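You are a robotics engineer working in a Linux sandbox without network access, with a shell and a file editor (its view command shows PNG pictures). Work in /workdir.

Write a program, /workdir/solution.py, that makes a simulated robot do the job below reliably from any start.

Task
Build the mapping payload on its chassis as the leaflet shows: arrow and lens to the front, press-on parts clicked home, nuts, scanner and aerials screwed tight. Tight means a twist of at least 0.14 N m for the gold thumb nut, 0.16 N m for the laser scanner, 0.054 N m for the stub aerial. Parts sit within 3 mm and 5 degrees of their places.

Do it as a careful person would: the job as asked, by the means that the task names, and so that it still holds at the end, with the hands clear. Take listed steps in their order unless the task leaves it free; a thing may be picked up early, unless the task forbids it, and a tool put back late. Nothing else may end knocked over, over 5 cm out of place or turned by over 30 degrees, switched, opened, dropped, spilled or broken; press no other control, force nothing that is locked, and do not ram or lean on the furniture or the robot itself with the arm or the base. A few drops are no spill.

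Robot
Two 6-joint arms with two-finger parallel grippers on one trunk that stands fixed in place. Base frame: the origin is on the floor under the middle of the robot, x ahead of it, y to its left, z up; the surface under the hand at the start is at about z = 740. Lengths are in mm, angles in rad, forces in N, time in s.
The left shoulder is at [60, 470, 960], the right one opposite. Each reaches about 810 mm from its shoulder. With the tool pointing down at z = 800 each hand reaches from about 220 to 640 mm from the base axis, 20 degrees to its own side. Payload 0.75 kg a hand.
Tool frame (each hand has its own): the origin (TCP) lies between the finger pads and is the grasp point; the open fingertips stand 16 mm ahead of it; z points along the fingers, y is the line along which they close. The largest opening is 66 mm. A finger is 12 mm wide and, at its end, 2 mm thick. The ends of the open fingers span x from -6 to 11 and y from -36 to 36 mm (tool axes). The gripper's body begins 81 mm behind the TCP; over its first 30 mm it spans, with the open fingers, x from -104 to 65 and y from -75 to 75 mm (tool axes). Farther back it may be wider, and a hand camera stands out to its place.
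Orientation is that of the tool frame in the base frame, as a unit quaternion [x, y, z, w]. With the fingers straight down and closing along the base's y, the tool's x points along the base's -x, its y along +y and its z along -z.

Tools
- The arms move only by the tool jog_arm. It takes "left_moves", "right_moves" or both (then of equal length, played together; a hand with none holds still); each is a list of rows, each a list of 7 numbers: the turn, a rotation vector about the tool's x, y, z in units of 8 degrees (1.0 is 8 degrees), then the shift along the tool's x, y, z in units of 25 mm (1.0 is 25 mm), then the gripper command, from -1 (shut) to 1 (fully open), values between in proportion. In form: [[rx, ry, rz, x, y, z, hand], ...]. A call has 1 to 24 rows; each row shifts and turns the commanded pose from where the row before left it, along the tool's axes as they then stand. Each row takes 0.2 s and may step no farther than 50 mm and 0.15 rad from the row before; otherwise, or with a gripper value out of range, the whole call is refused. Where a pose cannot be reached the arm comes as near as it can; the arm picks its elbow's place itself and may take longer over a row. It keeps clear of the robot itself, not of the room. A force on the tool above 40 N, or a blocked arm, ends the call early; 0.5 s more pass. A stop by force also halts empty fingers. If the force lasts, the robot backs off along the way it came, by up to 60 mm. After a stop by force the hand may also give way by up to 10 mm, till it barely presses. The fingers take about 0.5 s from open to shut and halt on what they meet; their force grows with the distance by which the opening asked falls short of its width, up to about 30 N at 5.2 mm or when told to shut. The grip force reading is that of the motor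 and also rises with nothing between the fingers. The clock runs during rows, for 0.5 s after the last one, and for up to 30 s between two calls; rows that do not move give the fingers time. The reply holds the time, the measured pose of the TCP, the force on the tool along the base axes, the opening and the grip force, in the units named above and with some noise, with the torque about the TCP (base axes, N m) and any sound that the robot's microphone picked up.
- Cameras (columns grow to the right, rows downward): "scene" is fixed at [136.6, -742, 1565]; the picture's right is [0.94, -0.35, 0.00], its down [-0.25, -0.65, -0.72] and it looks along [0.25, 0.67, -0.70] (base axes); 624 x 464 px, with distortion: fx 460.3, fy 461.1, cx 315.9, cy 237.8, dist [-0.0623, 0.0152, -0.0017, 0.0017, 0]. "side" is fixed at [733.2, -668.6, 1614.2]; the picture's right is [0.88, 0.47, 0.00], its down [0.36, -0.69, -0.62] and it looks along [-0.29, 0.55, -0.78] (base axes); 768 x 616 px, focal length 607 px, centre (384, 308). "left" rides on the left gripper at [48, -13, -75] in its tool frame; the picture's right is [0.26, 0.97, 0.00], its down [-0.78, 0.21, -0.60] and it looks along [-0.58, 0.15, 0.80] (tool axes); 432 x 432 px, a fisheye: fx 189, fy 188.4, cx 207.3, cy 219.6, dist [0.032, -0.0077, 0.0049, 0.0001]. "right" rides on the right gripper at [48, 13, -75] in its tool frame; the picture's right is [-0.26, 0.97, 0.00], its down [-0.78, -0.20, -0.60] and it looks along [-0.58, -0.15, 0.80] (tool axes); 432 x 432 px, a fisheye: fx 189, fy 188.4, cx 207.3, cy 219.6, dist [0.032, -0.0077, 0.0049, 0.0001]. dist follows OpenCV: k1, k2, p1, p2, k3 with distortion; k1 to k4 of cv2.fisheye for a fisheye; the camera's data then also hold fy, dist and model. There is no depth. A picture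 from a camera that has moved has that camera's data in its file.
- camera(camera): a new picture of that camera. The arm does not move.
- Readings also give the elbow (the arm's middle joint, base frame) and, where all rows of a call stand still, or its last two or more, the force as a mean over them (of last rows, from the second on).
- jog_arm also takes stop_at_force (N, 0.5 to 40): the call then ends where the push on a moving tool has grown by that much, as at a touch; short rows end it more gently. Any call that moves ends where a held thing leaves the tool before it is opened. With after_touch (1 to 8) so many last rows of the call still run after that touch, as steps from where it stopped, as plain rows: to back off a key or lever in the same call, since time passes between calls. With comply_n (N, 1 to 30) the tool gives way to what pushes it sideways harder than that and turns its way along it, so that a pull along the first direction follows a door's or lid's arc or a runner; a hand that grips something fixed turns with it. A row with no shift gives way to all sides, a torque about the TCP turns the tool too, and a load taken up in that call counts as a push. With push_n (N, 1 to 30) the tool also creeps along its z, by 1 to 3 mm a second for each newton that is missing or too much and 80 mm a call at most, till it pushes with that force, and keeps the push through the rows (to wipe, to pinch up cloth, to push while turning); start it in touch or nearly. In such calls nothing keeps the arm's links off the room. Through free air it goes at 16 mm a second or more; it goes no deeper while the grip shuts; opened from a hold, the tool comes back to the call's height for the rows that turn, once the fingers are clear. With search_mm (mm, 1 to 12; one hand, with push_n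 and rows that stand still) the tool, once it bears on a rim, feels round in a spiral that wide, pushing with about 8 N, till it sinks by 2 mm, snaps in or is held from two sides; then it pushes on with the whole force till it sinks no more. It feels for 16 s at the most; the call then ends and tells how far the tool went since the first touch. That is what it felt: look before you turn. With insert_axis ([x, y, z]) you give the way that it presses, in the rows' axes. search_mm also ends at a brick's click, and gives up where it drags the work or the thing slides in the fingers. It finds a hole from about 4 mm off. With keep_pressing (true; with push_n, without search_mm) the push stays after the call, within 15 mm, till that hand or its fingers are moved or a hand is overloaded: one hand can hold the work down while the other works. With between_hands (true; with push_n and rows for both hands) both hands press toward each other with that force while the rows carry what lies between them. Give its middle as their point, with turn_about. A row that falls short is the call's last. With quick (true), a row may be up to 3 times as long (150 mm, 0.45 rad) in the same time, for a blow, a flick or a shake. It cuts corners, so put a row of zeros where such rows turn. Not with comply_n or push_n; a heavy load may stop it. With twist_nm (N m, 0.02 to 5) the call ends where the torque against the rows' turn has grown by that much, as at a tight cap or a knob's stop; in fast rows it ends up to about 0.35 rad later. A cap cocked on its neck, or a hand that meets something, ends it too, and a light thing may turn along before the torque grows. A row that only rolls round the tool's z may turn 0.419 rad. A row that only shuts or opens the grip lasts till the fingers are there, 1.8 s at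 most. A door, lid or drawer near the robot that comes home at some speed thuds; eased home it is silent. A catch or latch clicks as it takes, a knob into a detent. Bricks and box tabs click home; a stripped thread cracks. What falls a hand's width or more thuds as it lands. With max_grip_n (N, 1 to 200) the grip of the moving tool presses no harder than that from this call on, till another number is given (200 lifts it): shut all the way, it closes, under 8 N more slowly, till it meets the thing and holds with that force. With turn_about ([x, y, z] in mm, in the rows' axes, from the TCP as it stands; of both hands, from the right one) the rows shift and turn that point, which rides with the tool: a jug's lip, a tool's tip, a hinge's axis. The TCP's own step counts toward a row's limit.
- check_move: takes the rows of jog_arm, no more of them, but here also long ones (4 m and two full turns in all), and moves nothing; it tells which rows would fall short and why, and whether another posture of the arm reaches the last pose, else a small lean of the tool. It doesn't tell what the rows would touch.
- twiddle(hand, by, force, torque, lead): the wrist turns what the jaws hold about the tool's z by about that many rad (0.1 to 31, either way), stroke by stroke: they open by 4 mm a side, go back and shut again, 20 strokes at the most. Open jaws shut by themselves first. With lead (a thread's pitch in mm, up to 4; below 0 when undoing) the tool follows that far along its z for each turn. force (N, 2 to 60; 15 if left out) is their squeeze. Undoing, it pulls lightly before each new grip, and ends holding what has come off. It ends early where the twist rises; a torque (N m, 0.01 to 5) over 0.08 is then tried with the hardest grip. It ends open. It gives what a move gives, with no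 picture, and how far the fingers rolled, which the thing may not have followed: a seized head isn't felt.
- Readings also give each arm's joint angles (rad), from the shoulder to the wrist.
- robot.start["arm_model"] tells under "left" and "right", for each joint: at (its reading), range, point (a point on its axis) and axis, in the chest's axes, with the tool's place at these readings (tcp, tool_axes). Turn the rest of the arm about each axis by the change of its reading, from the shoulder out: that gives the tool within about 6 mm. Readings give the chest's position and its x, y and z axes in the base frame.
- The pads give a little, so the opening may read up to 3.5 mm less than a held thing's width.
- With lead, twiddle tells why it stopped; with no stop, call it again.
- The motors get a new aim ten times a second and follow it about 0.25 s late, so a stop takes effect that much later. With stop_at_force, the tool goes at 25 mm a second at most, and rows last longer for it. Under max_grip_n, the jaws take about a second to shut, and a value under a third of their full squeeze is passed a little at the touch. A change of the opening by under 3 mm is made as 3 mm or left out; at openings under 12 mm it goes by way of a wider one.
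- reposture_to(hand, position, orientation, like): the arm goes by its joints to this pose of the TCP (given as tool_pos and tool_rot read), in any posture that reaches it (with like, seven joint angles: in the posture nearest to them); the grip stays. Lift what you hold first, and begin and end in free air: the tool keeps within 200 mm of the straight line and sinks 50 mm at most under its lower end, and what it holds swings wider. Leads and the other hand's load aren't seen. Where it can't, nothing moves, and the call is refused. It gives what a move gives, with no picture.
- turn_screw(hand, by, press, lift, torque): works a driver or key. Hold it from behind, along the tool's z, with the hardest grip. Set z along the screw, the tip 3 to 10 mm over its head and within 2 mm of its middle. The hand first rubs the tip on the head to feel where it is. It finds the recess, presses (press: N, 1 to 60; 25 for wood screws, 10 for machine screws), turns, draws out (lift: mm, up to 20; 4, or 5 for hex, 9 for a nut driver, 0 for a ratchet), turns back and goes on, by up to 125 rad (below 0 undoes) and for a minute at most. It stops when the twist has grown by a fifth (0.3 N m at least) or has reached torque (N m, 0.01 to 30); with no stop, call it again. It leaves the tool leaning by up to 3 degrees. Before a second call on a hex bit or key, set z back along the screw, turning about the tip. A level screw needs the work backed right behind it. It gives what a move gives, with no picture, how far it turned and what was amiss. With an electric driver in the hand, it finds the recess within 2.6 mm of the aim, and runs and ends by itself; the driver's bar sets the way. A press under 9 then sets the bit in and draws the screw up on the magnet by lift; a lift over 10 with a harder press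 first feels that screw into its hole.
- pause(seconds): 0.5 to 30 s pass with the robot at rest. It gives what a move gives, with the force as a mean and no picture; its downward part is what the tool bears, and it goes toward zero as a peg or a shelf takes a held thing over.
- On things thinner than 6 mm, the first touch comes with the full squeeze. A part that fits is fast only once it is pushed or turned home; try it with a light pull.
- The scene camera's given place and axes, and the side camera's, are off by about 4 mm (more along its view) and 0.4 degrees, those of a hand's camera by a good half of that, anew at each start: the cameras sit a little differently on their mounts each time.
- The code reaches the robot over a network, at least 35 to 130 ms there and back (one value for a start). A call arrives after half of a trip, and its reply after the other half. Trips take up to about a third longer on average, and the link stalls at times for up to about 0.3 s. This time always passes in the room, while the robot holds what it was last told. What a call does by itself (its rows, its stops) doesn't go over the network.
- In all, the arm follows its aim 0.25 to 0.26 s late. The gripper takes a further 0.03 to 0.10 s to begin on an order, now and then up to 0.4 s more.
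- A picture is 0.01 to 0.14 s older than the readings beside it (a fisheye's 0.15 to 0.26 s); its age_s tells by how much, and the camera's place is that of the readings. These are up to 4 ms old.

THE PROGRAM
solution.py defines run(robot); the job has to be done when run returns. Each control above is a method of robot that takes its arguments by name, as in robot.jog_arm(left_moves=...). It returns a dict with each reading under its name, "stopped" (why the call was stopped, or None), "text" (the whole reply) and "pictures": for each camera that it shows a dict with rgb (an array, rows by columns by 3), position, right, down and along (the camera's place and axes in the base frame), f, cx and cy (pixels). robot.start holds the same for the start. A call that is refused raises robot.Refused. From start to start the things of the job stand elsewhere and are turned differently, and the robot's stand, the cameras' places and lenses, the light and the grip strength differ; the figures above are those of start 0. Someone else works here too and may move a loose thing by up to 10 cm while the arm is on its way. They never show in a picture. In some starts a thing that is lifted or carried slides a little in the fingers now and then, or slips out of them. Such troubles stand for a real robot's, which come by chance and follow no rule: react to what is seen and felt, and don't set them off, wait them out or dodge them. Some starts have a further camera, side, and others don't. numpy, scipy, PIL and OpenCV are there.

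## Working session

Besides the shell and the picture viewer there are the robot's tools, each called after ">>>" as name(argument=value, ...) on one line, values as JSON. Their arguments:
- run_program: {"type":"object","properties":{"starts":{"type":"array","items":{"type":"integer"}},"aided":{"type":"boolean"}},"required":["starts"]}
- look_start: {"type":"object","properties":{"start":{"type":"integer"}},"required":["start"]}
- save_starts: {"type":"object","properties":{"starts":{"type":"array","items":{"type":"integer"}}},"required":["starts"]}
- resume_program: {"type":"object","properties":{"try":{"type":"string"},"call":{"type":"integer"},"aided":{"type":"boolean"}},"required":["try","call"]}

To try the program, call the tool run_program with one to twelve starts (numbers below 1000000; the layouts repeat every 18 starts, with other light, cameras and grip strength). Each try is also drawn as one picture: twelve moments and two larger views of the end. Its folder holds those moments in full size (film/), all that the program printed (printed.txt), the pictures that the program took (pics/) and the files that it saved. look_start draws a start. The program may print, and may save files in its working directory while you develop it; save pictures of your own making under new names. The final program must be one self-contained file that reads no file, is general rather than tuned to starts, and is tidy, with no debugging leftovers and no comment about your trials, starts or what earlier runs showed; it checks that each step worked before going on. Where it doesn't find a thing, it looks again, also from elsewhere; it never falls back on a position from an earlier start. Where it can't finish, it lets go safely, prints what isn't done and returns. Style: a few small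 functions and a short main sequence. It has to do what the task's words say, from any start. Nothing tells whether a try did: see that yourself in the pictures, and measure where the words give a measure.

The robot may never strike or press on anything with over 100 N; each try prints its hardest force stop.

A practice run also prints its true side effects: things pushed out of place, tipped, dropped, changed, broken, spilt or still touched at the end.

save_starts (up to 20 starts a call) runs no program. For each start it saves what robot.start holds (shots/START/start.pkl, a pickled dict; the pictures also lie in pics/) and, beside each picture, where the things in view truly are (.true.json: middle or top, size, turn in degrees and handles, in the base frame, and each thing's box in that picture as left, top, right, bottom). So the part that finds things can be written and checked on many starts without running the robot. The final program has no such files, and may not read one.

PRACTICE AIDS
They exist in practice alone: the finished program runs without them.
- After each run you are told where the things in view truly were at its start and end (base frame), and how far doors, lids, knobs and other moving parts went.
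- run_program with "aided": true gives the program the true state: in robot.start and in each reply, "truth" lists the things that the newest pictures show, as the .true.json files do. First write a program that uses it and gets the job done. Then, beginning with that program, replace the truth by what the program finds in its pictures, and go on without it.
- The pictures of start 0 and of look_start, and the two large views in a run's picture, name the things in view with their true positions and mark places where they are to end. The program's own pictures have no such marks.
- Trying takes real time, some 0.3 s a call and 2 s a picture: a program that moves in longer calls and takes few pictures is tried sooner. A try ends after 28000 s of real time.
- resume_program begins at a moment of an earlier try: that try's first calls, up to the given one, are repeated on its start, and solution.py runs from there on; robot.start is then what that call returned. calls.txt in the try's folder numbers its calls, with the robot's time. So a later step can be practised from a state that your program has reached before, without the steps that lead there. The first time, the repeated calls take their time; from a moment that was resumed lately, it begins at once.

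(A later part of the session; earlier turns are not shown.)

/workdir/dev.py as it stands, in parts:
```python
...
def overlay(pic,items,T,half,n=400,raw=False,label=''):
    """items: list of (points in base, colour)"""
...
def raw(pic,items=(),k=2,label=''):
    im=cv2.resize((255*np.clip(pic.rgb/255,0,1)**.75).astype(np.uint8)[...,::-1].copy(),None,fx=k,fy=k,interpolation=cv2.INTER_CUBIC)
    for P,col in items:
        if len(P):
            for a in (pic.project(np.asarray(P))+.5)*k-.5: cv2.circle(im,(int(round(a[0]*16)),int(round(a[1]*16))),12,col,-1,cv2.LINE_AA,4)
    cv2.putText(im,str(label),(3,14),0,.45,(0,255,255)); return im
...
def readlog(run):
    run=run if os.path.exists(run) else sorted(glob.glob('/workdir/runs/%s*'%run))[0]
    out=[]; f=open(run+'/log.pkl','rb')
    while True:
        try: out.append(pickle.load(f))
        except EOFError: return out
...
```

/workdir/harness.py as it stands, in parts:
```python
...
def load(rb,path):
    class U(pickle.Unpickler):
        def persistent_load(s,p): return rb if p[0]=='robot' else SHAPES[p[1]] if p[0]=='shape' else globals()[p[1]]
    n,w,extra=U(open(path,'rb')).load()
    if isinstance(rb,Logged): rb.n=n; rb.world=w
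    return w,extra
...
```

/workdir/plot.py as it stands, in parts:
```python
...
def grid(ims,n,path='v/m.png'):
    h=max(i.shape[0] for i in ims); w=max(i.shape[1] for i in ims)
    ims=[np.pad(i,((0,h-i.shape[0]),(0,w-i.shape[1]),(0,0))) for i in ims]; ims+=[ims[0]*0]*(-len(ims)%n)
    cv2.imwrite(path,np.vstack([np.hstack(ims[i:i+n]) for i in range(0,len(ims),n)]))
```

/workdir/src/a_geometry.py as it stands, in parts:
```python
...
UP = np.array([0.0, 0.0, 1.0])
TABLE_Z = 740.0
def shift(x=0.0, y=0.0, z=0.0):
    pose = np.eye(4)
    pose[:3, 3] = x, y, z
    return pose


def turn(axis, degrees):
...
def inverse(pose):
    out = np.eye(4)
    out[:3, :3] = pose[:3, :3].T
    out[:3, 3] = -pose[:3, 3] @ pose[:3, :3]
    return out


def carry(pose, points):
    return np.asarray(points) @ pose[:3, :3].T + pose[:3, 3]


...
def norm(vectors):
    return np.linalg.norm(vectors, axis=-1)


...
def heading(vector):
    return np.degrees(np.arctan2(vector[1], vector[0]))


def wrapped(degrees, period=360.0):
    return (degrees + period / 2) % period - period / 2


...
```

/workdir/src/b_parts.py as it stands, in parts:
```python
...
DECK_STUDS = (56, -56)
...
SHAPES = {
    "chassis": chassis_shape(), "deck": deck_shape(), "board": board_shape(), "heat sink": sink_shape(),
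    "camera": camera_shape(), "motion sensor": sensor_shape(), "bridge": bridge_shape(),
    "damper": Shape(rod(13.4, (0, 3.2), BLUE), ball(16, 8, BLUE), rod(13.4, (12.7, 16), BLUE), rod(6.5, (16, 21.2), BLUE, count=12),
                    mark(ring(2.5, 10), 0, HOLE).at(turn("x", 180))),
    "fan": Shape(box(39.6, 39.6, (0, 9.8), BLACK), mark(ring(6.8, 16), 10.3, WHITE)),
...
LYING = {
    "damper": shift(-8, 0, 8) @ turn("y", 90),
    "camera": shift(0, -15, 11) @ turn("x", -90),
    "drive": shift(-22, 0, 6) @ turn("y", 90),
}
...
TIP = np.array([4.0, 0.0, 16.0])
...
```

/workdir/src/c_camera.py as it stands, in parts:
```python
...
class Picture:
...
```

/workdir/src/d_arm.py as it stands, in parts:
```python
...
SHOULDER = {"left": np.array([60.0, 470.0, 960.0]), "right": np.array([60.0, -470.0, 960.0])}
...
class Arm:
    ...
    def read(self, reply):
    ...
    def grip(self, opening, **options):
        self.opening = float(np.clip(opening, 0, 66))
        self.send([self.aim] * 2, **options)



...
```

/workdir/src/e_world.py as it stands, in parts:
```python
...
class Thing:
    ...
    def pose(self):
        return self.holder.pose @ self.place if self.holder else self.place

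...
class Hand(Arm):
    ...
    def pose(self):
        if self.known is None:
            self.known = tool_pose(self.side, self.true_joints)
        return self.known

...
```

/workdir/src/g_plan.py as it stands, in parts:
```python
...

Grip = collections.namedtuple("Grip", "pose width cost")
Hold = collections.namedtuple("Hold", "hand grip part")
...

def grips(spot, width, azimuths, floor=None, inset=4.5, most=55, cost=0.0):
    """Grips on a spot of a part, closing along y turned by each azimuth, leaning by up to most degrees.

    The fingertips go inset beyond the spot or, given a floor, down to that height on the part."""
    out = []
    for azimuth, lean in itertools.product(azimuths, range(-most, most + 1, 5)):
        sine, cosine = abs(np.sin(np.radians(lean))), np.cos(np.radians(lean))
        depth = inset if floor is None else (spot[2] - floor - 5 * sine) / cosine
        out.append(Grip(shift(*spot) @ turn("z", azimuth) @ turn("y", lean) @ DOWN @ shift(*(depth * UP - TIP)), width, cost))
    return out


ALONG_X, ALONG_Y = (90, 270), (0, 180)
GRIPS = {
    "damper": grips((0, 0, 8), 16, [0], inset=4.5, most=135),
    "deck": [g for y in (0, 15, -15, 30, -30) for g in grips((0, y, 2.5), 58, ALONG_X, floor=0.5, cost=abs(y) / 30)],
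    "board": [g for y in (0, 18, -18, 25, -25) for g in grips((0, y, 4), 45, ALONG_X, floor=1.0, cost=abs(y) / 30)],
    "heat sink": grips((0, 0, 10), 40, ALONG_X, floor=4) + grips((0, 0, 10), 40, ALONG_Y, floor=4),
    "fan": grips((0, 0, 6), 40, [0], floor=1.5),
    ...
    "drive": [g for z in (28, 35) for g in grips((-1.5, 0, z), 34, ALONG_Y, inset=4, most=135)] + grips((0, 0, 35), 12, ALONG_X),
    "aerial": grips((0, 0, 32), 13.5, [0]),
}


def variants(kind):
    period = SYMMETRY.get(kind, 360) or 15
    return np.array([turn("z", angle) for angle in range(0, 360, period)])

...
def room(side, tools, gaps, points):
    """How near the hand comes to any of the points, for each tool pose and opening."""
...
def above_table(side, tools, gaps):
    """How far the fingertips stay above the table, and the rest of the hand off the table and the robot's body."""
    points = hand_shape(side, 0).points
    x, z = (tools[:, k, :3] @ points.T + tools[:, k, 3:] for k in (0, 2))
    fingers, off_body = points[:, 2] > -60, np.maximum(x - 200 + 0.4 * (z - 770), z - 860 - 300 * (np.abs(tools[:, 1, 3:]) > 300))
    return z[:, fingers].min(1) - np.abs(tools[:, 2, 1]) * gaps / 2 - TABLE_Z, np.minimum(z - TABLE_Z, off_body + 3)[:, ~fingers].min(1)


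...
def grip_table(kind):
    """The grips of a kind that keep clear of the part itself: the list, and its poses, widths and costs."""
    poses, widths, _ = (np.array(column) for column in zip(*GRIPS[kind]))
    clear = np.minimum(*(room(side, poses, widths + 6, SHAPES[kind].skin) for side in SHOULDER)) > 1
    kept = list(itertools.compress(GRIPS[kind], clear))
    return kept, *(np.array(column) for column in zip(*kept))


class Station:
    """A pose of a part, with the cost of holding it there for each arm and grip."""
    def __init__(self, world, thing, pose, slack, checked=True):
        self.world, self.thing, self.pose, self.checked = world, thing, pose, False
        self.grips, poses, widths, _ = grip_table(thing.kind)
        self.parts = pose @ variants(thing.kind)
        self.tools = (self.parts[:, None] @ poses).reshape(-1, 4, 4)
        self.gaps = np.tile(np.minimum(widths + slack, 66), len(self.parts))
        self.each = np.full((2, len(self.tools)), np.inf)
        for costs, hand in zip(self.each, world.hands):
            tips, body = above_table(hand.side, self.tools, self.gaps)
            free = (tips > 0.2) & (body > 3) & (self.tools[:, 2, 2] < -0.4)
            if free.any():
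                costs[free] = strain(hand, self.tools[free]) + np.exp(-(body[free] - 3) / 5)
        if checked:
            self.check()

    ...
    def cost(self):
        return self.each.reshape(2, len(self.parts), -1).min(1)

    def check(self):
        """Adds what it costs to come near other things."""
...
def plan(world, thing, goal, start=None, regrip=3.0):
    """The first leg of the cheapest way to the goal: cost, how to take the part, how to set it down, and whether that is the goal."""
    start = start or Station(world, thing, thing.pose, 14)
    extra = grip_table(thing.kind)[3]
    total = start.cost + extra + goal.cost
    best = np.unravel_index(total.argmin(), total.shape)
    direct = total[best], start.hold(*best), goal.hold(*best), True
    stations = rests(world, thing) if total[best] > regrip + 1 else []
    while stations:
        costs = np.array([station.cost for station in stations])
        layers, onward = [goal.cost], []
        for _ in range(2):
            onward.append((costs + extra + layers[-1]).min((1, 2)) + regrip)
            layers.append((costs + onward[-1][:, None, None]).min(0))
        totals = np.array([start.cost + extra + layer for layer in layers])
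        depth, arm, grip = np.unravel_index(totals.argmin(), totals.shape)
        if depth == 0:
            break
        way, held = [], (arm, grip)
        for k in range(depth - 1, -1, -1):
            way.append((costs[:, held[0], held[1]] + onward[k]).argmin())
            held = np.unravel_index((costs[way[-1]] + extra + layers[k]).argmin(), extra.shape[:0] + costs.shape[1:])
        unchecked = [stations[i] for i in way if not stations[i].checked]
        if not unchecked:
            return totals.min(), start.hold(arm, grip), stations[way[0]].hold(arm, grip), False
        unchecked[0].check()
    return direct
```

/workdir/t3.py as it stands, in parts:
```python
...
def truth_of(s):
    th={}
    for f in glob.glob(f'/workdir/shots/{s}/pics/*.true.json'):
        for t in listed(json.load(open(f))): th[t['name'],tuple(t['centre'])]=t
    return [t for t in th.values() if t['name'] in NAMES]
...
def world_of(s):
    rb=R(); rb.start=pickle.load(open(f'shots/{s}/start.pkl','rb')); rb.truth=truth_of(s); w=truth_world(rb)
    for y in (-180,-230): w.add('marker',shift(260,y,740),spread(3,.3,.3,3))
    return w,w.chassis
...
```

View /workdir/v/m.png

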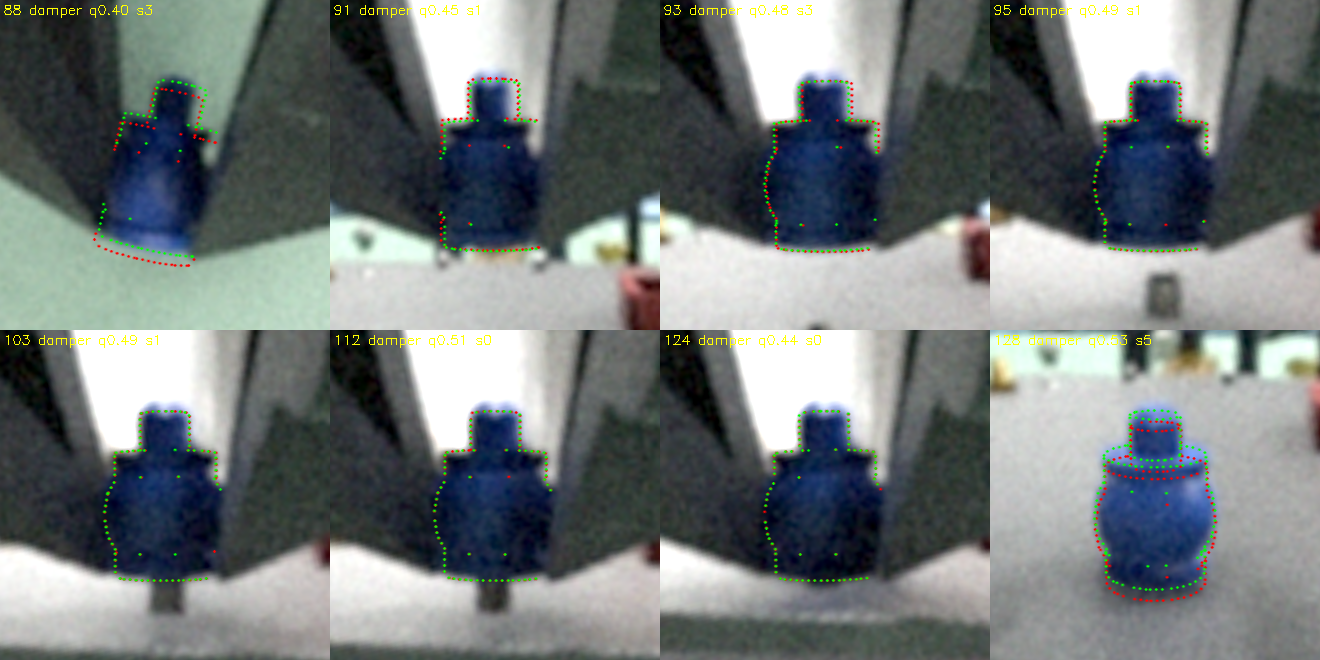

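View /workdir/shots/6/pics/000_side.png

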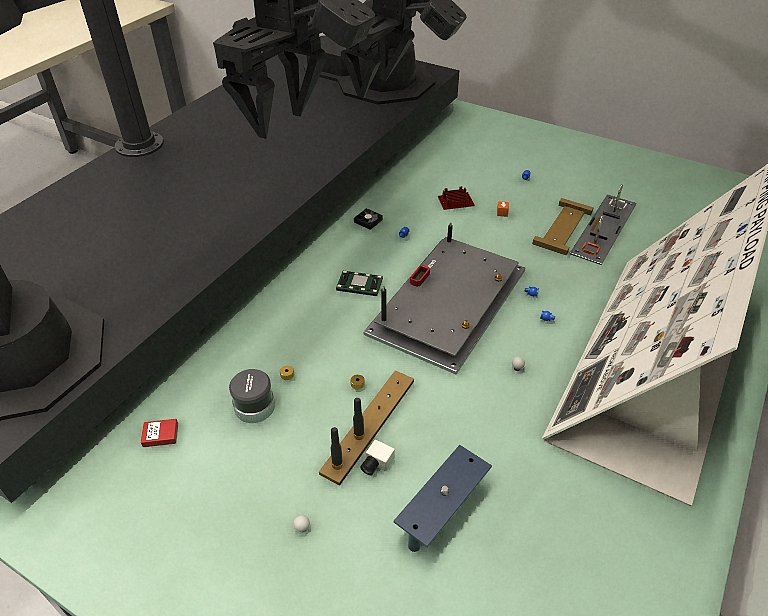

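```bash
cd /workdir && cat > /tmp/a.py <<'E'
from dev import *
import sys
log=readlog(sys.argv[1]); lo,hi=int(sys.argv[2]),int(sys.argv[3]); s=sys.argv[4]
for r in log:
    if lo<=r['n']<=hi and r['what'] in('jog_arm','pause','twiddle','reposture_to'):
        p=r['reply']; rows=r['args'].get(s+'_moves',[])
        print(r['n'],r['what'],len(rows),'%.1f'%p['clock'],np.array(p[s+'_tool_pos']),'gap',p[s+'_finger_gap'],'ff',p[s+'_finger_force'],np.array(p[s+'_force']),p.get('heard') or '',p['stopped'] or '')
E
cp /tmp/a.py lg.py; python3 lg.py 020_start15 48 60 left; python3 lg.py 020_start15 84 128 left; python3 lg.py 020_start6 52 70 left;python3 lg.py 020_start6 85 97 left
```

```text
48 jog_arm 4 117.2 [330.4  14.  755.1] gap 29.8 ff 0.1 [ 4.  -4.5  6.2]  
50 jog_arm 2 118.5 [330.2  13.1 755.3] gap 11.8 ff 32.9 [ 8.4 -9.4  8.2]  
51 jog_arm 5 120.1 [327.1  17.6 764.6] gap 11.5 ff 32.6 [  8.6 -13.   -6.4]  
53 jog_arm 24 125.7 [419.5  40.1 843.5] gap 11.5 ff 32.8 [10.7 -5.4 -3.8]  
54 jog_arm 13 128.8 [471.5  54.1 810.3] gap 11.5 ff 33.5 [ 8.2 -4.4 -5.1]  
56 jog_arm 4 130.6 [474.4  52.6 800.8] gap 14.1 ff 33.4 [-6.4  4.1  2.9]  
58 jog_arm 3 132.0 [472.3  53.8 792.3] gap 14.7 ff 33.0 [ 1.6 -0.3  1.5]  
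60 jog_arm 3 133.3 [470.9  53.9 789.1] gap 14.7 ff 33.4 [-8.   3.5  3.7]  
84 jog_arm 4 164.0 [398.7 192.3 753.6] gap 29.6 ff 0.1 [-2.1  0.1  5.5]  
86 jog_arm 2 165.3 [398.4 192.3 753.6] gap 11.3 ff 33.0 [-3.5  2.5  5.5]  
87 jog_arm 5 166.9 [398.9 193.  777.3] gap 11.3 ff 32.6 [ 8.3 -7.3 -4.6]  
89 jog_arm 24 172.5 [430.4  71.2 842.2] gap 11.3 ff 32.8 [ 7.7 -3.9 -4.7]  
90 jog_arm 7 174.5 [432.2  55.1 809.8] gap 11.3 ff 33.1 [-5.1  4.   3.4]  
92 jog_arm 5 176.4 [433.5  56.4 794.3] gap 13.9 ff 32.8 [-6.3  2.7  4.3]  
94 jog_arm 3 177.7 [435.   58.3 787.5] gap 14.1 ff 33.5 [ 2.2 -0.3  2.3]  
96 jog_arm 3 179.1 [434.2  59.9 786.1] gap 14.1 ff 33.0 [ 7.1 -4.7 -5.8]  
97 jog_arm 3 180.3 [433.6  59.7 793.7] gap 14.1 ff 33.0 [ 5.6 -1.9 -6.1]  
98 jog_arm 4 181.7 [434.4  57.8 788.8] gap 14.1 ff 33.2 [-6.4  3.8  4.2]  
99 jog_arm 3 182.9 [433.1  58.3 794.5] gap 14.1 ff 32.6 [ 6.4 -4.1 -6.3]  
100 jog_arm 4 184.3 [433.8  59.1 786.2] gap 14.1 ff 33.1 [-5.8  3.4  3.8]  
101 jog_arm 2 185.3 [433.3  58.5 783.2] gap 14.1 ff 32.8 [-7.   4.   5.5]  
102 jog_arm 4 186.7 [433.8  58.1 782.9] gap 14.1 ff 33.8 [-6.5  4.4 10.6]  
104 jog_arm 4 188.2 [432.9  59.4 792.3] gap 14.1 ff 32.8 [ 6.9 -3.2 -6.6]  
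105 jog_arm 3 189.4 [430.6  60.7 785.1] gap 14.1 ff 32.8 [-0.5  0.   2.7]  
106 jog_arm 3 190.6 [432.8  60.3 795.6] gap 14.1 ff 32.9 [ 4.9 -3.8 -5.9]  
107 jog_arm 4 192.0 [433.5  60.2 787.3] gap 14.1 ff 33.0 [-5.3  3.5  4.7]  
108 jog_arm 3 193.2 [432.   60.1 795.6] gap 14.1 ff 33.4 [ 6.1 -4.3 -5.5]  
109 jog_arm 4 194.6 [432.   60.4 786.5] gap 14.1 ff 32.3 [-5.5  3.4  3.5]  
110 jog_arm 2 195.6 [432.4  60.7 783.2] gap 14.1 ff 32.9 [-6.   4.9  5.2]  
111 jog_arm 4 197.0 [433.1  59.8 782.9] gap 14.1 ff 33.0 [-4.7  4.2 10.3]  
113 jog_arm 4 198.6 [431.9  59.6 791.9] gap 14.1 ff 32.8 [ 6.5 -3.6 -5.7]  
114 jog_arm 4 200.0 [434.1  56.8 786. ] gap 14.1 ff 32.7 [-5.6  3.9  3.6]  
115 jog_arm 2 201.0 [434.4  55.7 782.9] gap 14.1 ff 32.6 [-5.9  4.7  4.8]  
116 jog_arm 4 202.4 [433.3  55.7 779.8] gap 14.1 ff 33.6 [-4.   1.4  5.9]  
117 jog_arm 4 203.8 [433.5  55.5 779.7] gap 14.1 ff 33.1 [-4.2  4.8 12.4]  
118 jog_arm 4 205.2 [433.7  55.4 779.5] gap 14.1 ff 33.2 [-4.3  4.1 16.5]  
119 jog_arm 4 206.6 [433.8  55.4 779.4] gap 14.1 ff 33.0 [-8.9  7.7 21.9]  
120 jog_arm 4 208.1 [433.8  55.3 779.3] gap 14.1 ff 33.2 [-6.8  6.  24.3]  
121 jog_arm 4 209.4 [433.8  55.2 779.2] gap 14.3 ff 33.1 [-4.7  6.8 30.2]  
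122 jog_arm 4 210.8 [433.8  55.3 779.1] gap 14.3 ff 33.0 [-4.2  6.7 33.3]  
123 jog_arm 4 212.2 [433.9  55.3 779. ] gap 14.1 ff 33.2 [-5.6  8.5 37.7]  
125 jog_arm 2 213.4 [433.5  55.3 779.7] gap 14.1 ff 33.3 [ 3.6 -1.4 -1.4]  
126 jog_arm 2 214.6 [433.4  54.5 780.1] gap 24.1 ff 0.1 [ 3.8 -1.5 -1.8]  
127 jog_arm 7 216.6 [432.9  54.  810.1] gap 24.1 ff 0.1 [ 6.  -3.1 -5.7]  
52 jog_arm 2 124.7 [554.5  59.4 764.7] gap 29.9 ff 0.1 [ 8.7 -8.9 -1.2]  
53 jog_arm 3 125.8 [554.1  58.9 764.5] gap 30.3 ff 1.0 [ 2.6 -6.5  9.3]  
55 jog_arm 2 127.2 [554.8  60.6 764.4] gap 11.6 ff 32.8 [-2.7  2.9  7.7]  
56 jog_arm 5 128.9 [552.8  64.9 772.6] gap 11.6 ff 32.9 [ 10.8 -11.   -4.4]  
58 jog_arm 24 134.5 [464.5  93.6 800. ] gap 11.6 ff 32.9 [10.2 -5.4 -5. ]  
59 jog_arm 7 136.6 [449.6  93.2 799.7] gap 11.6 ff 33.2 [ 9.9 -4.3 -5.1]  
61 jog_arm 5 138.5 [446.8  96.2 778.7] gap 11.6 ff 33.0 [-3.4 -0.4  2.7]  
63 jog_arm 3 139.9 [446.5  96.  774.2] gap 11.6 ff 33.1 [-7.5  4.2  4.5]  
65 jog_arm 3 141.2 [447.5  95.1 774.4] gap 11.6 ff 32.8 [-5.7  2.9  3.4]  
66 jog_arm 2 142.2 [446.   95.3 769.6] gap 13.6 ff 33.1 [-7.   3.   4.5]  
67 jog_arm 4 143.7 [446.   95.3 767.1] gap 14.6 ff 32.9 [-4.3  0.4  6.7]  
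68 jog_arm 4 145.1 [445.7  95.  766.2] gap 14.6 ff 33.1 [-5.4  1.9 12. ]  
69 jog_arm 4 146.6 [446.   95.  765.9] gap 14.6 ff 33.1 [-5.7  2.9 15.5]  
70 jog_arm 4 148.0 [446.2  94.8 764.8] gap 14.6 ff 33.0 [-2.2  0.1 17. ] snap 
85 jog_arm 3 168.0 [311.9  95.  757.8] gap 29.6 ff 0.0 [-5.3 10.   7. ]  
87 jog_arm 2 169.3 [309.1  94.5 757.2] gap 11.6 ff 33.2 [-6.   7.   9.1]  
88 jog_arm 6 171.1 [307.6  95.7 781.3] gap 11.2 ff 33.3 [ 2.8 -6.8 -4.7]  
90 jog_arm 24 176.7 [407.3  97.  827.4] gap 11.2 ff 33.3 [ 8.5 -4.2 -5.1]  
91 jog_arm 6 178.5 [408.3  96.  796.8] gap 11.2 ff 33.7 [-3.8  3.3  3.5]  
93 jog_arm 5 180.4 [407.   97.2 783.4] gap 13.9 ff 33.1 [-6.1  3.6  4.2]  
95 jog_arm 3 181.8 [405.7  97.5 778.5] gap 13.9 ff 32.6 [-6.9  3.1  3.9]  
97 jog_arm 3 183.2 [407.2  97.1 777.6] gap 13.9 ff 33.2 [-6.9  2.9  3.7]  
```

```bash
cd /workdir && cat > /tmp/a.py <<'E'
from dev import *
for run in ('020_start15','020_start6'):
    log=readlog(run)
    for r in log:
        if r['what']=='fit' and r['kind']=='damper':
            T=r['tool']; P=carry(T,[[9.2,7,16],[9.2,-7,16],[-0.4,7,16]]); loc=inverse(T)@r['after']
            print(run,r['n'],'tip z',P[:,2],'part',r['after'][:3,3],'ball in tool',carry(loc,[0,0,8]),'axis',loc[:3,2],r['gap'])
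E
PYTHONPATH=. python3 /tmp/a.py
```

```text
Traceback (most recent call last):
  File "/tmp/a.py", line 1, in <module>
    from dev import *
  File "/workdir/dev.py", line 4, in <module>
    for _f in sorted(glob.glob('/workdir/src/[a-y]_*.py')): exec(compile(open(_f).read(),_f,'exec'))
                                                            ~~~~^^^^^^^^^^^^^^^^^^^^^^^^^^^^^^^^^^^^
  File "/workdir/src/a_geometry.py", line 5, in <module>
    import cv2
ModuleNotFoundError: No module named 'cv2'
```

```bash
cd /workdir && echo $PYTHONPATH; cp /tmp/a.py q.py; python3 q.py
```

```text
020_start15 45 tip z [773.07 773.   768.97] part [314.59  19.94 748.  ] ball in tool [-6.39 -2.58 36.31] axis [-0.9   0.   -0.43] 30.0
020_start15 47 tip z [758.42 758.49 754.34] part [314.49  19.82 748.  ] ball in tool [-0.87  1.07 22.82] axis [-0.9   0.   -0.43] 30.0
020_start15 49 tip z [746.44 746.48 742.38] part [314.41  19.95 748.  ] ball in tool [ 3.83  0.13 11.79] axis [-0.91 -0.   -0.42] 29.8
020_start15 52 tip z [756.01 755.83 751.82] part [310.91  22.71 757.2 ] ball in tool [ 3.7  -0.63 12.05] axis [-0.91  0.01 -0.42] 11.5
020_start15 55 tip z [798.49 798.25 807.21] part [470.77  47.26 795.88] ball in tool [ 5.5  -1.29 10.81] axis [-0.89  0.02 -0.45] 11.5
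020_start15 57 tip z [788.59 788.31 797.18] part [473.    46.31 786.14] ball in tool [ 5.56 -0.99 10.5 ] axis [-0.89  0.03 -0.45] 14.1
020_start15 59 tip z [780.23 779.82 788.8 ] part [471.48  47.12 777.72] ball in tool [ 5.56 -0.99 10.5 ] axis [-0.89  0.03 -0.45] 14.7
020_start15 65 tip z [772.93 772.46 781.52] part [471.98  46.03 770.45] ball in tool [ 5.36 -0.85 10.74] axis [-0.9   0.04 -0.44] 14.7
020_start15 74 tip z [767.55 767.   776.18] part [471.11  47.27 765.04] ball in tool [ 5.36 -0.78 10.62] axis [-0.9   0.05 -0.44] 14.7
020_start15 78 tip z [797.05 796.47 805.69] part [471.63  45.97 766.3 ] ball in tool [30.04 -1.46 24.39] axis [-0.9   0.04 -0.44] 24.6
020_start15 81 tip z [782.28 782.17 777.54] part [388.   207.43 748.  ] ball in tool [-11.07  -1.86  43.83] axis [-0.87 -0.02 -0.49] 29.6
020_start15 83 tip z [759.21 759.15 754.41] part [387.88 207.6  747.99] ball in tool [-1.46 -0.14 22.76] axis [-0.87 -0.   -0.5 ] 29.6
020_start15 85 tip z [746.69 746.69 741.87] part [387.87 207.56 747.99] ball in tool [ 3.24 -0.12 11.04] axis [-0.86  0.   -0.5 ] 29.6
020_start15 88 tip z [770.62 770.67 765.82] part [388.38 207.12 771.58] ball in tool [ 2.02 -0.24 10.87] axis [-0.87  0.01 -0.49] 11.3
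020_start15 91 tip z [797.5  797.27 805.87] part [431.79  45.41 797.89] ball in tool [ 1.81 -0.5  11.76] axis [-0.88  0.02 -0.48] 11.3
020_start15 93 tip z [781.64 781.4  790.08] part [433.2   45.7  782.06] ball in tool [ 1.5  -0.19 12.27] axis [-0.88  0.03 -0.48] 13.9
020_start15 95 tip z [775.24 774.72 783.66] part [435.2   47.43 775.52] ball in tool [ 1.43 -0.11 12.4 ] axis [-0.88  0.04 -0.48] 14.1
020_start15 103 tip z [770.94 770.49 779.41] part [434.13  46.75 771.27] ball in tool [ 1.39 -0.06 12.45] axis [-0.88  0.04 -0.47] 14.1
020_start15 112 tip z [771.06 770.47 779.52] part [433.83  48.57 771.32] ball in tool [ 1.35 -0.04 12.51] axis [-0.88  0.04 -0.47] 14.1
020_start15 124 tip z [766.9  766.54 775.4 ] part [434.11  43.71 767.28] ball in tool [ 1.33 -0.03 12.56] axis [-0.88  0.04 -0.47] 14.1
020_start15 128 tip z [797.95 797.6  806.48] part [434.16  46.2  767.35] ball in tool [30.38  0.38 23.88] axis [-0.89  0.02 -0.46] 24.1
020_start6 46 tip z [770.8  770.98 766.09] part [574.86  84.4  748.  ] ball in tool [-5.69  5.33 33.81] axis [-0.87 -0.   -0.49] 29.9
020_start6 48 tip z [757.34 757.34 752.55] part [574.86  84.4  748.01] ball in tool [-1.12 -1.08 20.82] axis [-0.87  0.   -0.5 ] 29.9
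020_start6 54 tip z [747.38 747.42 742.53] part [574.94  84.34 748.01] ball in tool [ 3.86 -1.29 12.17] axis [-0.86  0.01 -0.51] 30.3
020_start6 57 tip z [755.18 755.46 750.53] part [572.36  88.66 755.7 ] ball in tool [ 3.59 -0.26 12.16] axis [-0.86  0.01 -0.51] 11.6
020_start6 60 tip z [803.42 803.01 811.69] part [474.32  90.77 801.77] ball in tool [ 3.47 -0.61 12.78] axis [-0.86  0.02 -0.5 ] 11.6
020_start6 62 tip z [780.99 780.87 789.27] part [470.9   93.04 779.5 ] ball in tool [ 3.39 -0.6  12.92] axis [-0.87  0.02 -0.5 ] 11.6
020_start6 64 tip z [776.84 776.76 785.15] part [471.29  92.13 775.34] ball in tool [ 3.33 -0.57 13.07] axis [-0.87  0.01 -0.49] 11.6
020_start6 71 tip z [767.77 767.62 776.2 ] part [471.8   90.45 766.23] ball in tool [ 3.15 -0.33 13.43] axis [-0.87  0.02 -0.49] 14.6
020_start6 75 tip z [801.33 801.01 809.84] part [472.    92.26 766.29] ball in tool [34.44 -1.86 25.63] axis [-0.89  0.02 -0.46] 24.5
020_start6 78 tip z [782.48 782.43 777.7 ] part [304.83 122.55 748.  ] ball in tool [-14.85  -3.27  41.92] axis [-0.87 -0.   -0.5 ] 29.6
020_start6 80 tip z [756.91 757.03 752.11] part [304.83 122.37 748.  ] ball in tool [-1.59  1.4  20.11] axis [-0.87 -0.   -0.5 ] 29.6
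020_start6 86 tip z [747.72 747.69 742.98] part [304.88 122.3  748.01] ball in tool [ 4.66 -0.74 13.06] axis [-0.87  0.   -0.49] 29.6
020_start6 89 tip z [771.36 771.46 766.54] part [300.33 122.7  771.97] ball in tool [ 5.06  0.08 12.76] axis [-0.85  0.06 -0.52] 11.2
020_start6 92 tip z [799.22 798.49 807.4 ] part [434.54  91.93 795.63] ball in tool [ 5.08 -0.27 13.54] axis [-0.86  0.05 -0.51] 11.2
020_start6 94 tip z [784.7  783.99 792.91] part [434.85  92.81 781.09] ball in tool [ 5.01  0.25 13.78] axis [-0.86  0.03 -0.52] 13.9
020_start6 96 tip z [779.25 778.8  787.46] part [433.56  92.85 775.76] ball in tool [ 5.02  0.4  13.78] axis [-0.86  0.03 -0.51] 13.9
020_start6 100 tip z [775.18 774.73 783.43] part [436.03  91.88 771.69] ball in tool [ 5.07  0.44 13.7 ] axis [-0.86  0.02 -0.52] 13.9
020_start6 109 tip z [775.07 774.78 783.34] part [434.1   93.8  771.68] ball in tool [ 5.08  0.46 13.64] axis [-0.86  0.02 -0.52] 13.9
020_start6 119 tip z [769.19 769.01 777.43] part [434.82  88.94 765.86] ball in tool [ 5.09  0.48 13.6 ] axis [-0.85  0.02 -0.52] 13.9
020_start6 123 tip z [798.57 798.39 806.83] part [434.44  92.31 766.34] ball in tool [31.74 -0.26 25.31] axis [-0.86  0.01 -0.51] 24.1
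```

```bash
cd /workdir && cat > q.py <<'E'
from t3 import *
ims=[]
for s in range(18):
    w,ch=world_of(s)
    for x in w.things:
        if x.kind in('chassis','marker'): continue
        st=Station(w,x,x.pose,14,checked=False); c0=st.cost.min(); st.check(); c1=st.cost.min()
        if c1>3:
            ax=x.pose[:3,2] if x.kind in LYING else x.pose[:3,1]
            print(s,x.kind,x.centre,'axis %.0f'%wrapped(heading(ax),180),'radial',[ '%.0f/%.0f'%(wrapped(heading(x.centre-v),180),norm((x.centre-v)[:2])) for v in SHOULDER.values()],'free %.1f checked %.1f'%(c0,c1))
E
time python3 q.py
```

```text
2 damper [226. 288. 748.] axis -71 radial ['-48/246', '78/776'] free inf checked inf
3 deck [699. 217. 780.] axis 77 radial ['-22/687', '47/938'] free inf checked inf
3 bridge [ 638.  -205.   766.5] axis -69 radial ['-49/889', '25/636'] free inf checked inf
4 damper [248. 115. 748.] axis -87 radial ['-62/402', '72/614'] free inf checked inf
6 damper [609.  41. 748.] axis 8 radial ['-38/697', '43/750'] free inf checked inf
8 bridge [ 714.  -199.   766.5] axis -84 radial ['-46/936', '23/708'] free inf checked inf
9 damper [646. 136. 748.] axis 88 radial ['-30/675', '46/843'] free inf checked inf
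10 bridge [ 683.  -156.   766.5] axis -59 radial ['-45/883', '27/698'] free inf checked inf
10 fan [666.    98.   745.17] axis 88 radial ['-32/711', '43/831'] free inf checked inf
11 damper [523.  -2. 748.] axis -64 radial ['-46/661', '45/658'] free 0.7 checked inf
12 deck [626. 202. 783.] axis 64 radial ['-25/626', '50/879'] free inf checked inf
12 camera [620. -20. 751.] axis -26 radial ['-41/744', '39/718'] free inf checked inf
15 deck [602.  95. 771.] axis 80 radial ['-35/659', '46/783'] free inf checked inf
16 bridge [ 683.  -146.   766.5] axis -48 radial ['-45/876', '27/702'] free inf checked inf
16 damper [588. 131. 748.] axis 43 radial ['-33/627', '49/800'] free inf checked inf
17 deck [659. 197. 783.] axis -87 radial ['-25/658', '48/896'] free inf checked inf
17 drive [ 669.   -417.    746.02] axis -74 radial ['-56/1076', '5/611'] free inf checked inf
real	0m5.731s
user	0m5.401s
sys	0m0.231s
```

```bash
cd /workdir && cat > q.py <<'E'
from t3 import *
for s in range(18):
    for t in truth_of(s):
        if 'deck' in t['name']: print(s,t['centre'],'yaw',t['yaw'],'tilt',t['tilt'], [os.path.basename(f)[4:-4] for f in glob.glob(f'shots/{s}/pics/*.png')])
ims=[]
for s in (3,12,15,17):
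    st=pickle.load(open(f'shots/{s}/start.pkl','rb')); d=[t for t in truth_of(s) if 'deck' in t['name']][0]['centre']
    for k in ('side' if 'side' in st['pictures'] else 'scene','left'):
        ims.append(overlay(Picture(st['pictures'][k]),[],d,190,400,label='%d %s'%(s,k)))
grid(ims,4)
E
python3 q.py
```

```text
0 [596.0, 382.0, 779.0] yaw 176.0 tilt 18 ['scene', 'left', 'right', 'side']
1 [564.0, 70.0, 779.0] yaw -6.0 tilt 0 ['scene', 'left', 'right', 'side']
2 [559.0, 369.0, 779.0] yaw 92.0 tilt 4 ['scene', 'left', 'right', 'side']
3 [699.0, 217.0, 780.0] yaw -103.0 tilt 21 ['scene', 'left', 'right', 'side']
4 [601.0, 413.0, 780.0] yaw 104.0 tilt 4 ['scene', 'left', 'right', 'side']
5 [631.0, 209.0, 774.0] yaw -177.0 tilt 1 ['scene', 'left', 'right', 'side']
6 [616.0, 322.0, 771.0] yaw 89.0 tilt 0 ['scene', 'left', 'right', 'side']
7 [599.0, 397.0, 779.0] yaw 92.0 tilt 20 ['scene', 'left', 'right', 'side']
8 [528.0, 402.0, 783.0] yaw 92.0 tilt 0 ['scene', 'left', 'right', 'side']
9 [600.0, 335.0, 783.0] yaw -90.0 tilt 0 ['scene', 'left', 'right', 'side']
10 [645.0, 381.0, 782.0] yaw 93.0 tilt 6 ['scene', 'left', 'right', 'side']
11 [619.0, 170.0, 780.0] yaw -42.0 tilt 5 ['scene', 'left', 'right', 'side']
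12 [626.0, 202.0, 783.0] yaw 64.0 tilt 2 ['scene', 'left', 'right', 'side']
13 [550.0, 235.0, 783.0] yaw -90.0 tilt 0 ['scene', 'left', 'right', 'side']
14 [673.0, 316.0, 780.0] yaw -32.0 tilt 4 ['scene', 'left', 'right', 'side']
15 [602.0, 95.0, 771.0] yaw 80.0 tilt 0 ['scene', 'left', 'right', 'side']
16 [731.0, 248.0, 777.0] yaw -10.0 tilt 7 ['scene', 'left', 'right', 'side']
17 [659.0, 197.0, 783.0] yaw 93.0 tilt 0 ['scene', 'left', 'right', 'side']
```

View /workdir/v/m.png

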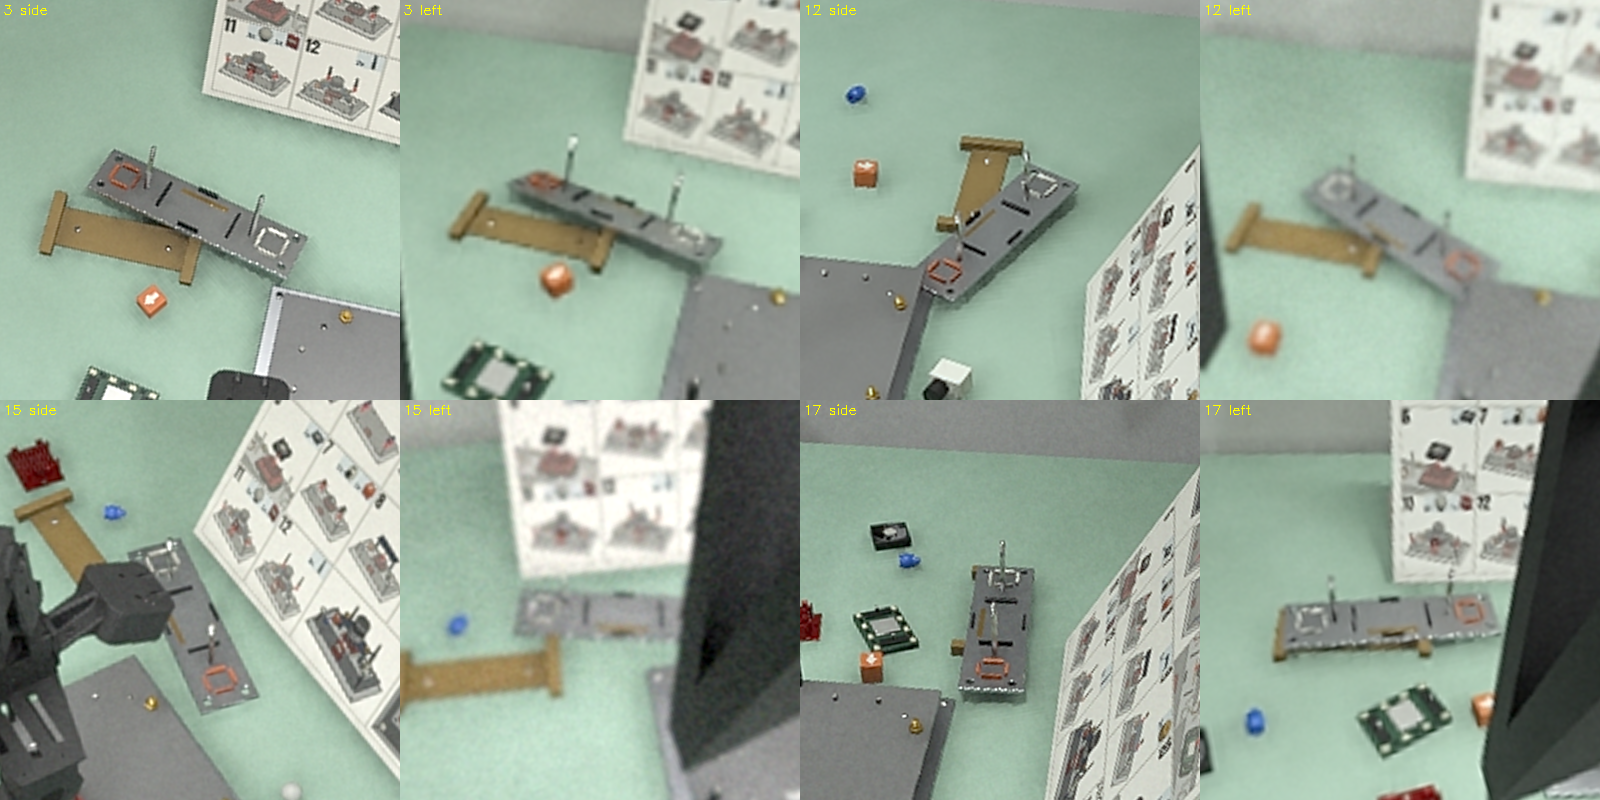

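```bash
cd /workdir && cat > q.py <<'E'
from t3 import *
st=pickle.load(open(f'shots/6/start.pkl','rb')); 
for k in st['pictures']: print(k,st['pictures'][k]['position'])
ims=[]
def lines(segs): return np.vstack([np.linspace(a,b,int(norm(np.array(a)-b)/12)+2) for a,b in segs])
for k in ('side','scene'):
    pic=Picture(st['pictures'][k])
    it=[(lines([((x,-650,z),(x,650,z))]),c) for x,z,c in ((170,740,(0,0,255)),(170,800,(0,255,0)),(170,830,(255,0,0)))]
    ims.append(raw(pic,it,k=1.2 if k=='side' else 1.5))
grid(ims,2)
E
python3 q.py
```

```text
scene [ 146.2 -785.3 1471.5]
right [ 255.5 -169.9 1190.1]
left [ 236.6   45.  1123.3]
side [ 756.1 -716.2 1471.5]
```

View /workdir/v/m.png

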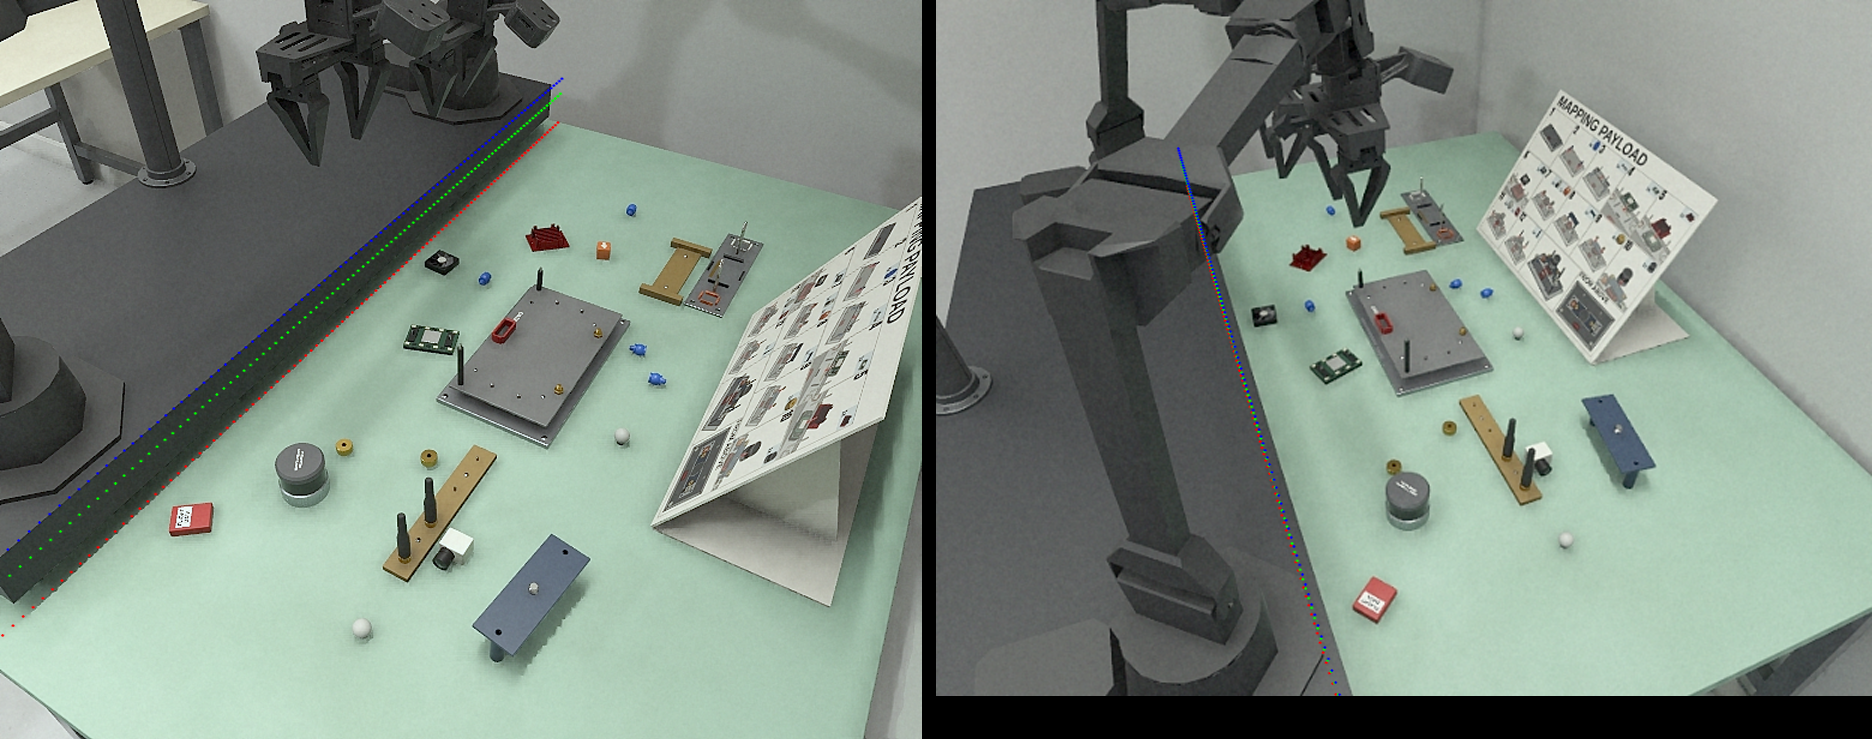

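```bash
cd /workdir
python3 - <<'E'
import re
p='/workdir/src/g_plan.py'; s=open(p).read()
s=s.replace('''Grip = collections.namedtuple("Grip", "pose width cost")''','''Grip = collections.namedtuple("Grip", "pose width cost firm")''')
s=s.replace('''def grips(spot, width, azimuths, floor=None, inset=4.5, most=55, cost=0.0):''','''def grips(spot, width, azimuths, floor=None, inset=4.5, most=55, cost=0.0, firm=True):''')
s=s.replace('''shift(*(depth * UP - TIP)), width, cost))
    return out
''','''shift(*(depth * UP - TIP)), width, cost, firm))
    return out


def rough_grips(kind):
    """Grips across a part from any side, good enough to bring it to a better spot."""
    rest, out = LYING.get(kind, np.eye(4)), []
    for azimuth in range(0, 360, 15):
        points = carry(turn("z", -azimuth) @ rest, SHAPES[kind].points)
        middle, width = (points.min(0) + points.max(0)) / 2, np.ptp(points[:, 1])
        out += grips(carry(turn("z", azimuth), middle), width, [azimuth], floor=1.5, cost=2.0, firm=False) if width < 57 else []
    return [grip._replace(pose=inverse(rest) @ grip.pose) for grip in out]
''')
s=s.replace('''ALONG_X, ALONG_Y = (90, 270), (0, 180)''','''ALONG_X, ALONG_Y, ALL_ROUND = (90, 270), (0, 180), range(0, 360, 15)''')
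s=s.replace('''    "damper": grips((0, 0, 8), 16, [0], inset=4.5, most=135),''','''    "damper": grips((0, 0, 9), 16, [0], inset=4.5, most=135),''')
s=s.replace('''    "aerial": grips((0, 0, 32), 13.5, [0]),
}
''','''    "aerial": grips((0, 0, 32), 13.5, [0]),
}
GRIPS["deck"] += [g for y in DECK_STUDS for g in grips((0, y, 28), 4.6, ALL_ROUND, inset=12, cost=1.5, firm=False)]
GRIPS["bridge"] += grips((0, 0, 50), 9.4, ALL_ROUND, floor=46.5, cost=2.0, firm=False)
for name in ("damper", "fan", "camera", "drive", "motion sensor", "board"):
    GRIPS[name] += rough_grips(name)
''')
s=s.replace('''    poses, widths, _ = (np.array(column) for column in zip(*GRIPS[kind]))''','''    poses, widths = (np.array(column) for column in list(zip(*GRIPS[kind]))[:2])''')
s=s.replace("self.grips, poses, widths, _ = grip_table(thing.kind)","self.grips, poses, widths = grip_table(thing.kind)[:3]")
s=s.replace('''    extra = grip_table(thing.kind)[3]
    total = start.cost + extra + goal.cost''','''    extra, firm = grip_table(thing.kind)[3:]
    final = np.where(firm, goal.cost, np.inf)
    total = start.cost + extra + final''')
s=s.replace("layers, onward = [goal.cost], []","layers, onward = [final], []")
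s=s.replace('''    fingers, off_body = points[:, 2] > -60, np.maximum(x - 200 + 0.4 * (z - 770), z - 860 - 300 * (np.abs(tools[:, 1, 3:]) > 300))''','''    fingers, off_body = points[:, 2] > -60, np.maximum(x - 195, z - 850 - 300 * (np.abs(tools[:, 1, 3:]) > 330))''')
s=s.replace("np.minimum(z - TABLE_Z, off_body + 3)[:, ~fingers].min(1)","np.minimum(np.where(fingers, np.inf, z - TABLE_Z), off_body + 3).min(1)")
open(p,'w').write(s)
E
time python3 t3.py $(seq 0 17)
```

```text
0 [505.   0.] marker:l-55>-55(inf)[take inf put 0.2]
1 [505. -50.] deck:l40>40(4.1)[take 0.8 put 0.1]
2 [455. -50.] 
3 [555.   0.] motion:l-50>-50(3.8)[take 0.2 put 1.5]
4 [505.   0.] 
5 [455. -50.] camera:r25>-65(3.7)[take 0.3 put 0.2]
6 [455.   0.] 
7 [455.  50.] 
8 [455.  50.] camera:r25>-65(4.3)[take 0.3 put 0.4]
9 [505.  50.] 
10 [555.   0.] board:r40>40(3.7)[take 0.2 put 2.5] fan:l-55>-55(inf)[take inf put 1.7]
11 [ 455. -150.] damper:l-55>35(4.5)[take 1.4 put 0.2] deck:l45>45(3.9)[take 0.2 put 0.0] camera:r25>-65(3.5)[take 0.1 put 0.1]
12 [505.   0.] camera:l-90>-55(inf)[take inf put 0.4]
13 [455. -50.] 
14 [505.   0.] 
15 [455. -50.] 
16 [555. -50.] damper:l30>-60(3.8)[take 0.6 put 0.6] aerial:r-5>-5,l-55>-55(4.1)[take 0.1 put 3.4]
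17 [555. -50.] motion:l-35>-35(5.3)[take 0.3 put 1.8] aerial:r-5>-5,l-55>-55(4.1)[take 0.1 put 3.4]
real	3m53.653s
user	2m58.611s
sys	0m49.791s
```

```bash
cd /workdir && cat > q.py <<'E'
from t3 import *
for s,k in ((10,'fan'),(12,'camera')):
    w,ch=world_of(s); x=[t for t in w.things if t.kind==k][0]
    st=Station(w,x,x.pose,14,checked=False); c0=st.each.copy(); st.check(); print(s,k,x.centre,c0.min(1),st.each.min(1),np.isfinite(c0).sum(1),len(st.grips))
    for t in w.things:
        if t is not x and norm(t.centre-x.centre)<150: print('  ',t.kind,t.centre)
    for arm in (0,1):
        for i in np.argsort(c0[arm])[:4]:
            if np.isfinite(c0[arm,i]):
                T=st.tools[i]; side=w.hands[arm].side
                print(side,T[:3,2],T[:3,0],c0[arm,i],[(t.kind,round(float(room(side,T[None],st.gaps[i:i+1],carry(t.pose,t.shape.skin))[0]),1)) for t in w.things if t is not x and norm(t.centre-x.centre)<200])
ims=[]
for s,d in ((10,(666,98,745)),(12,(620,-20,750))):
    st=pickle.load(open(f'shots/{s}/start.pkl','rb'))
    for k in ('side','scene'): ims.append(overlay(Picture(st['pictures'][k]),[],d,190,400,label='%d %s'%(s,k)))
grid(ims,4)
E
python3 q.py
```

```text
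10 fan [666.    98.   745.17] [1.2 inf] [inf inf] [48  0] 575
left [ 0.6  -0.37 -0.71] [-0.6   0.37 -0.71] 1.1994501265084092 [('chassis', -4.0)]
left [ 0.6  -0.37 -0.71] [-0.6   0.37 -0.71] 1.1994501265084092 [('chassis', -4.0)]
left [ 0.6  -0.37 -0.71] [-0.6   0.37 -0.71] 1.1994501265084092 [('chassis', -4.0)]
left [ 0.6  -0.37 -0.71] [-0.6   0.37 -0.71] 1.1994501265084092 [('chassis', -4.0)]
12 camera [620. -20. 751.] [ inf 1.59] [inf inf] [0 4] 708
   chassis [504.5    0.   786.25]
right [ 0.64  0.43 -0.64] [-0.53 -0.36 -0.77] 1.5859205573961404 [('chassis', -5.9)]
right [ 0.5   0.58 -0.64] [-0.42 -0.49 -0.77] 1.6282671216043136 [('chassis', -5.9)]
right [ 0.59  0.4  -0.71] [0.59 0.4  0.71] 1.8830125725542008 [('chassis', -17.7)]
right [ 0.54  0.62 -0.57] [-0.38 -0.43 -0.82] 2.0159005849361993 [('chassis', -6.0)]
```

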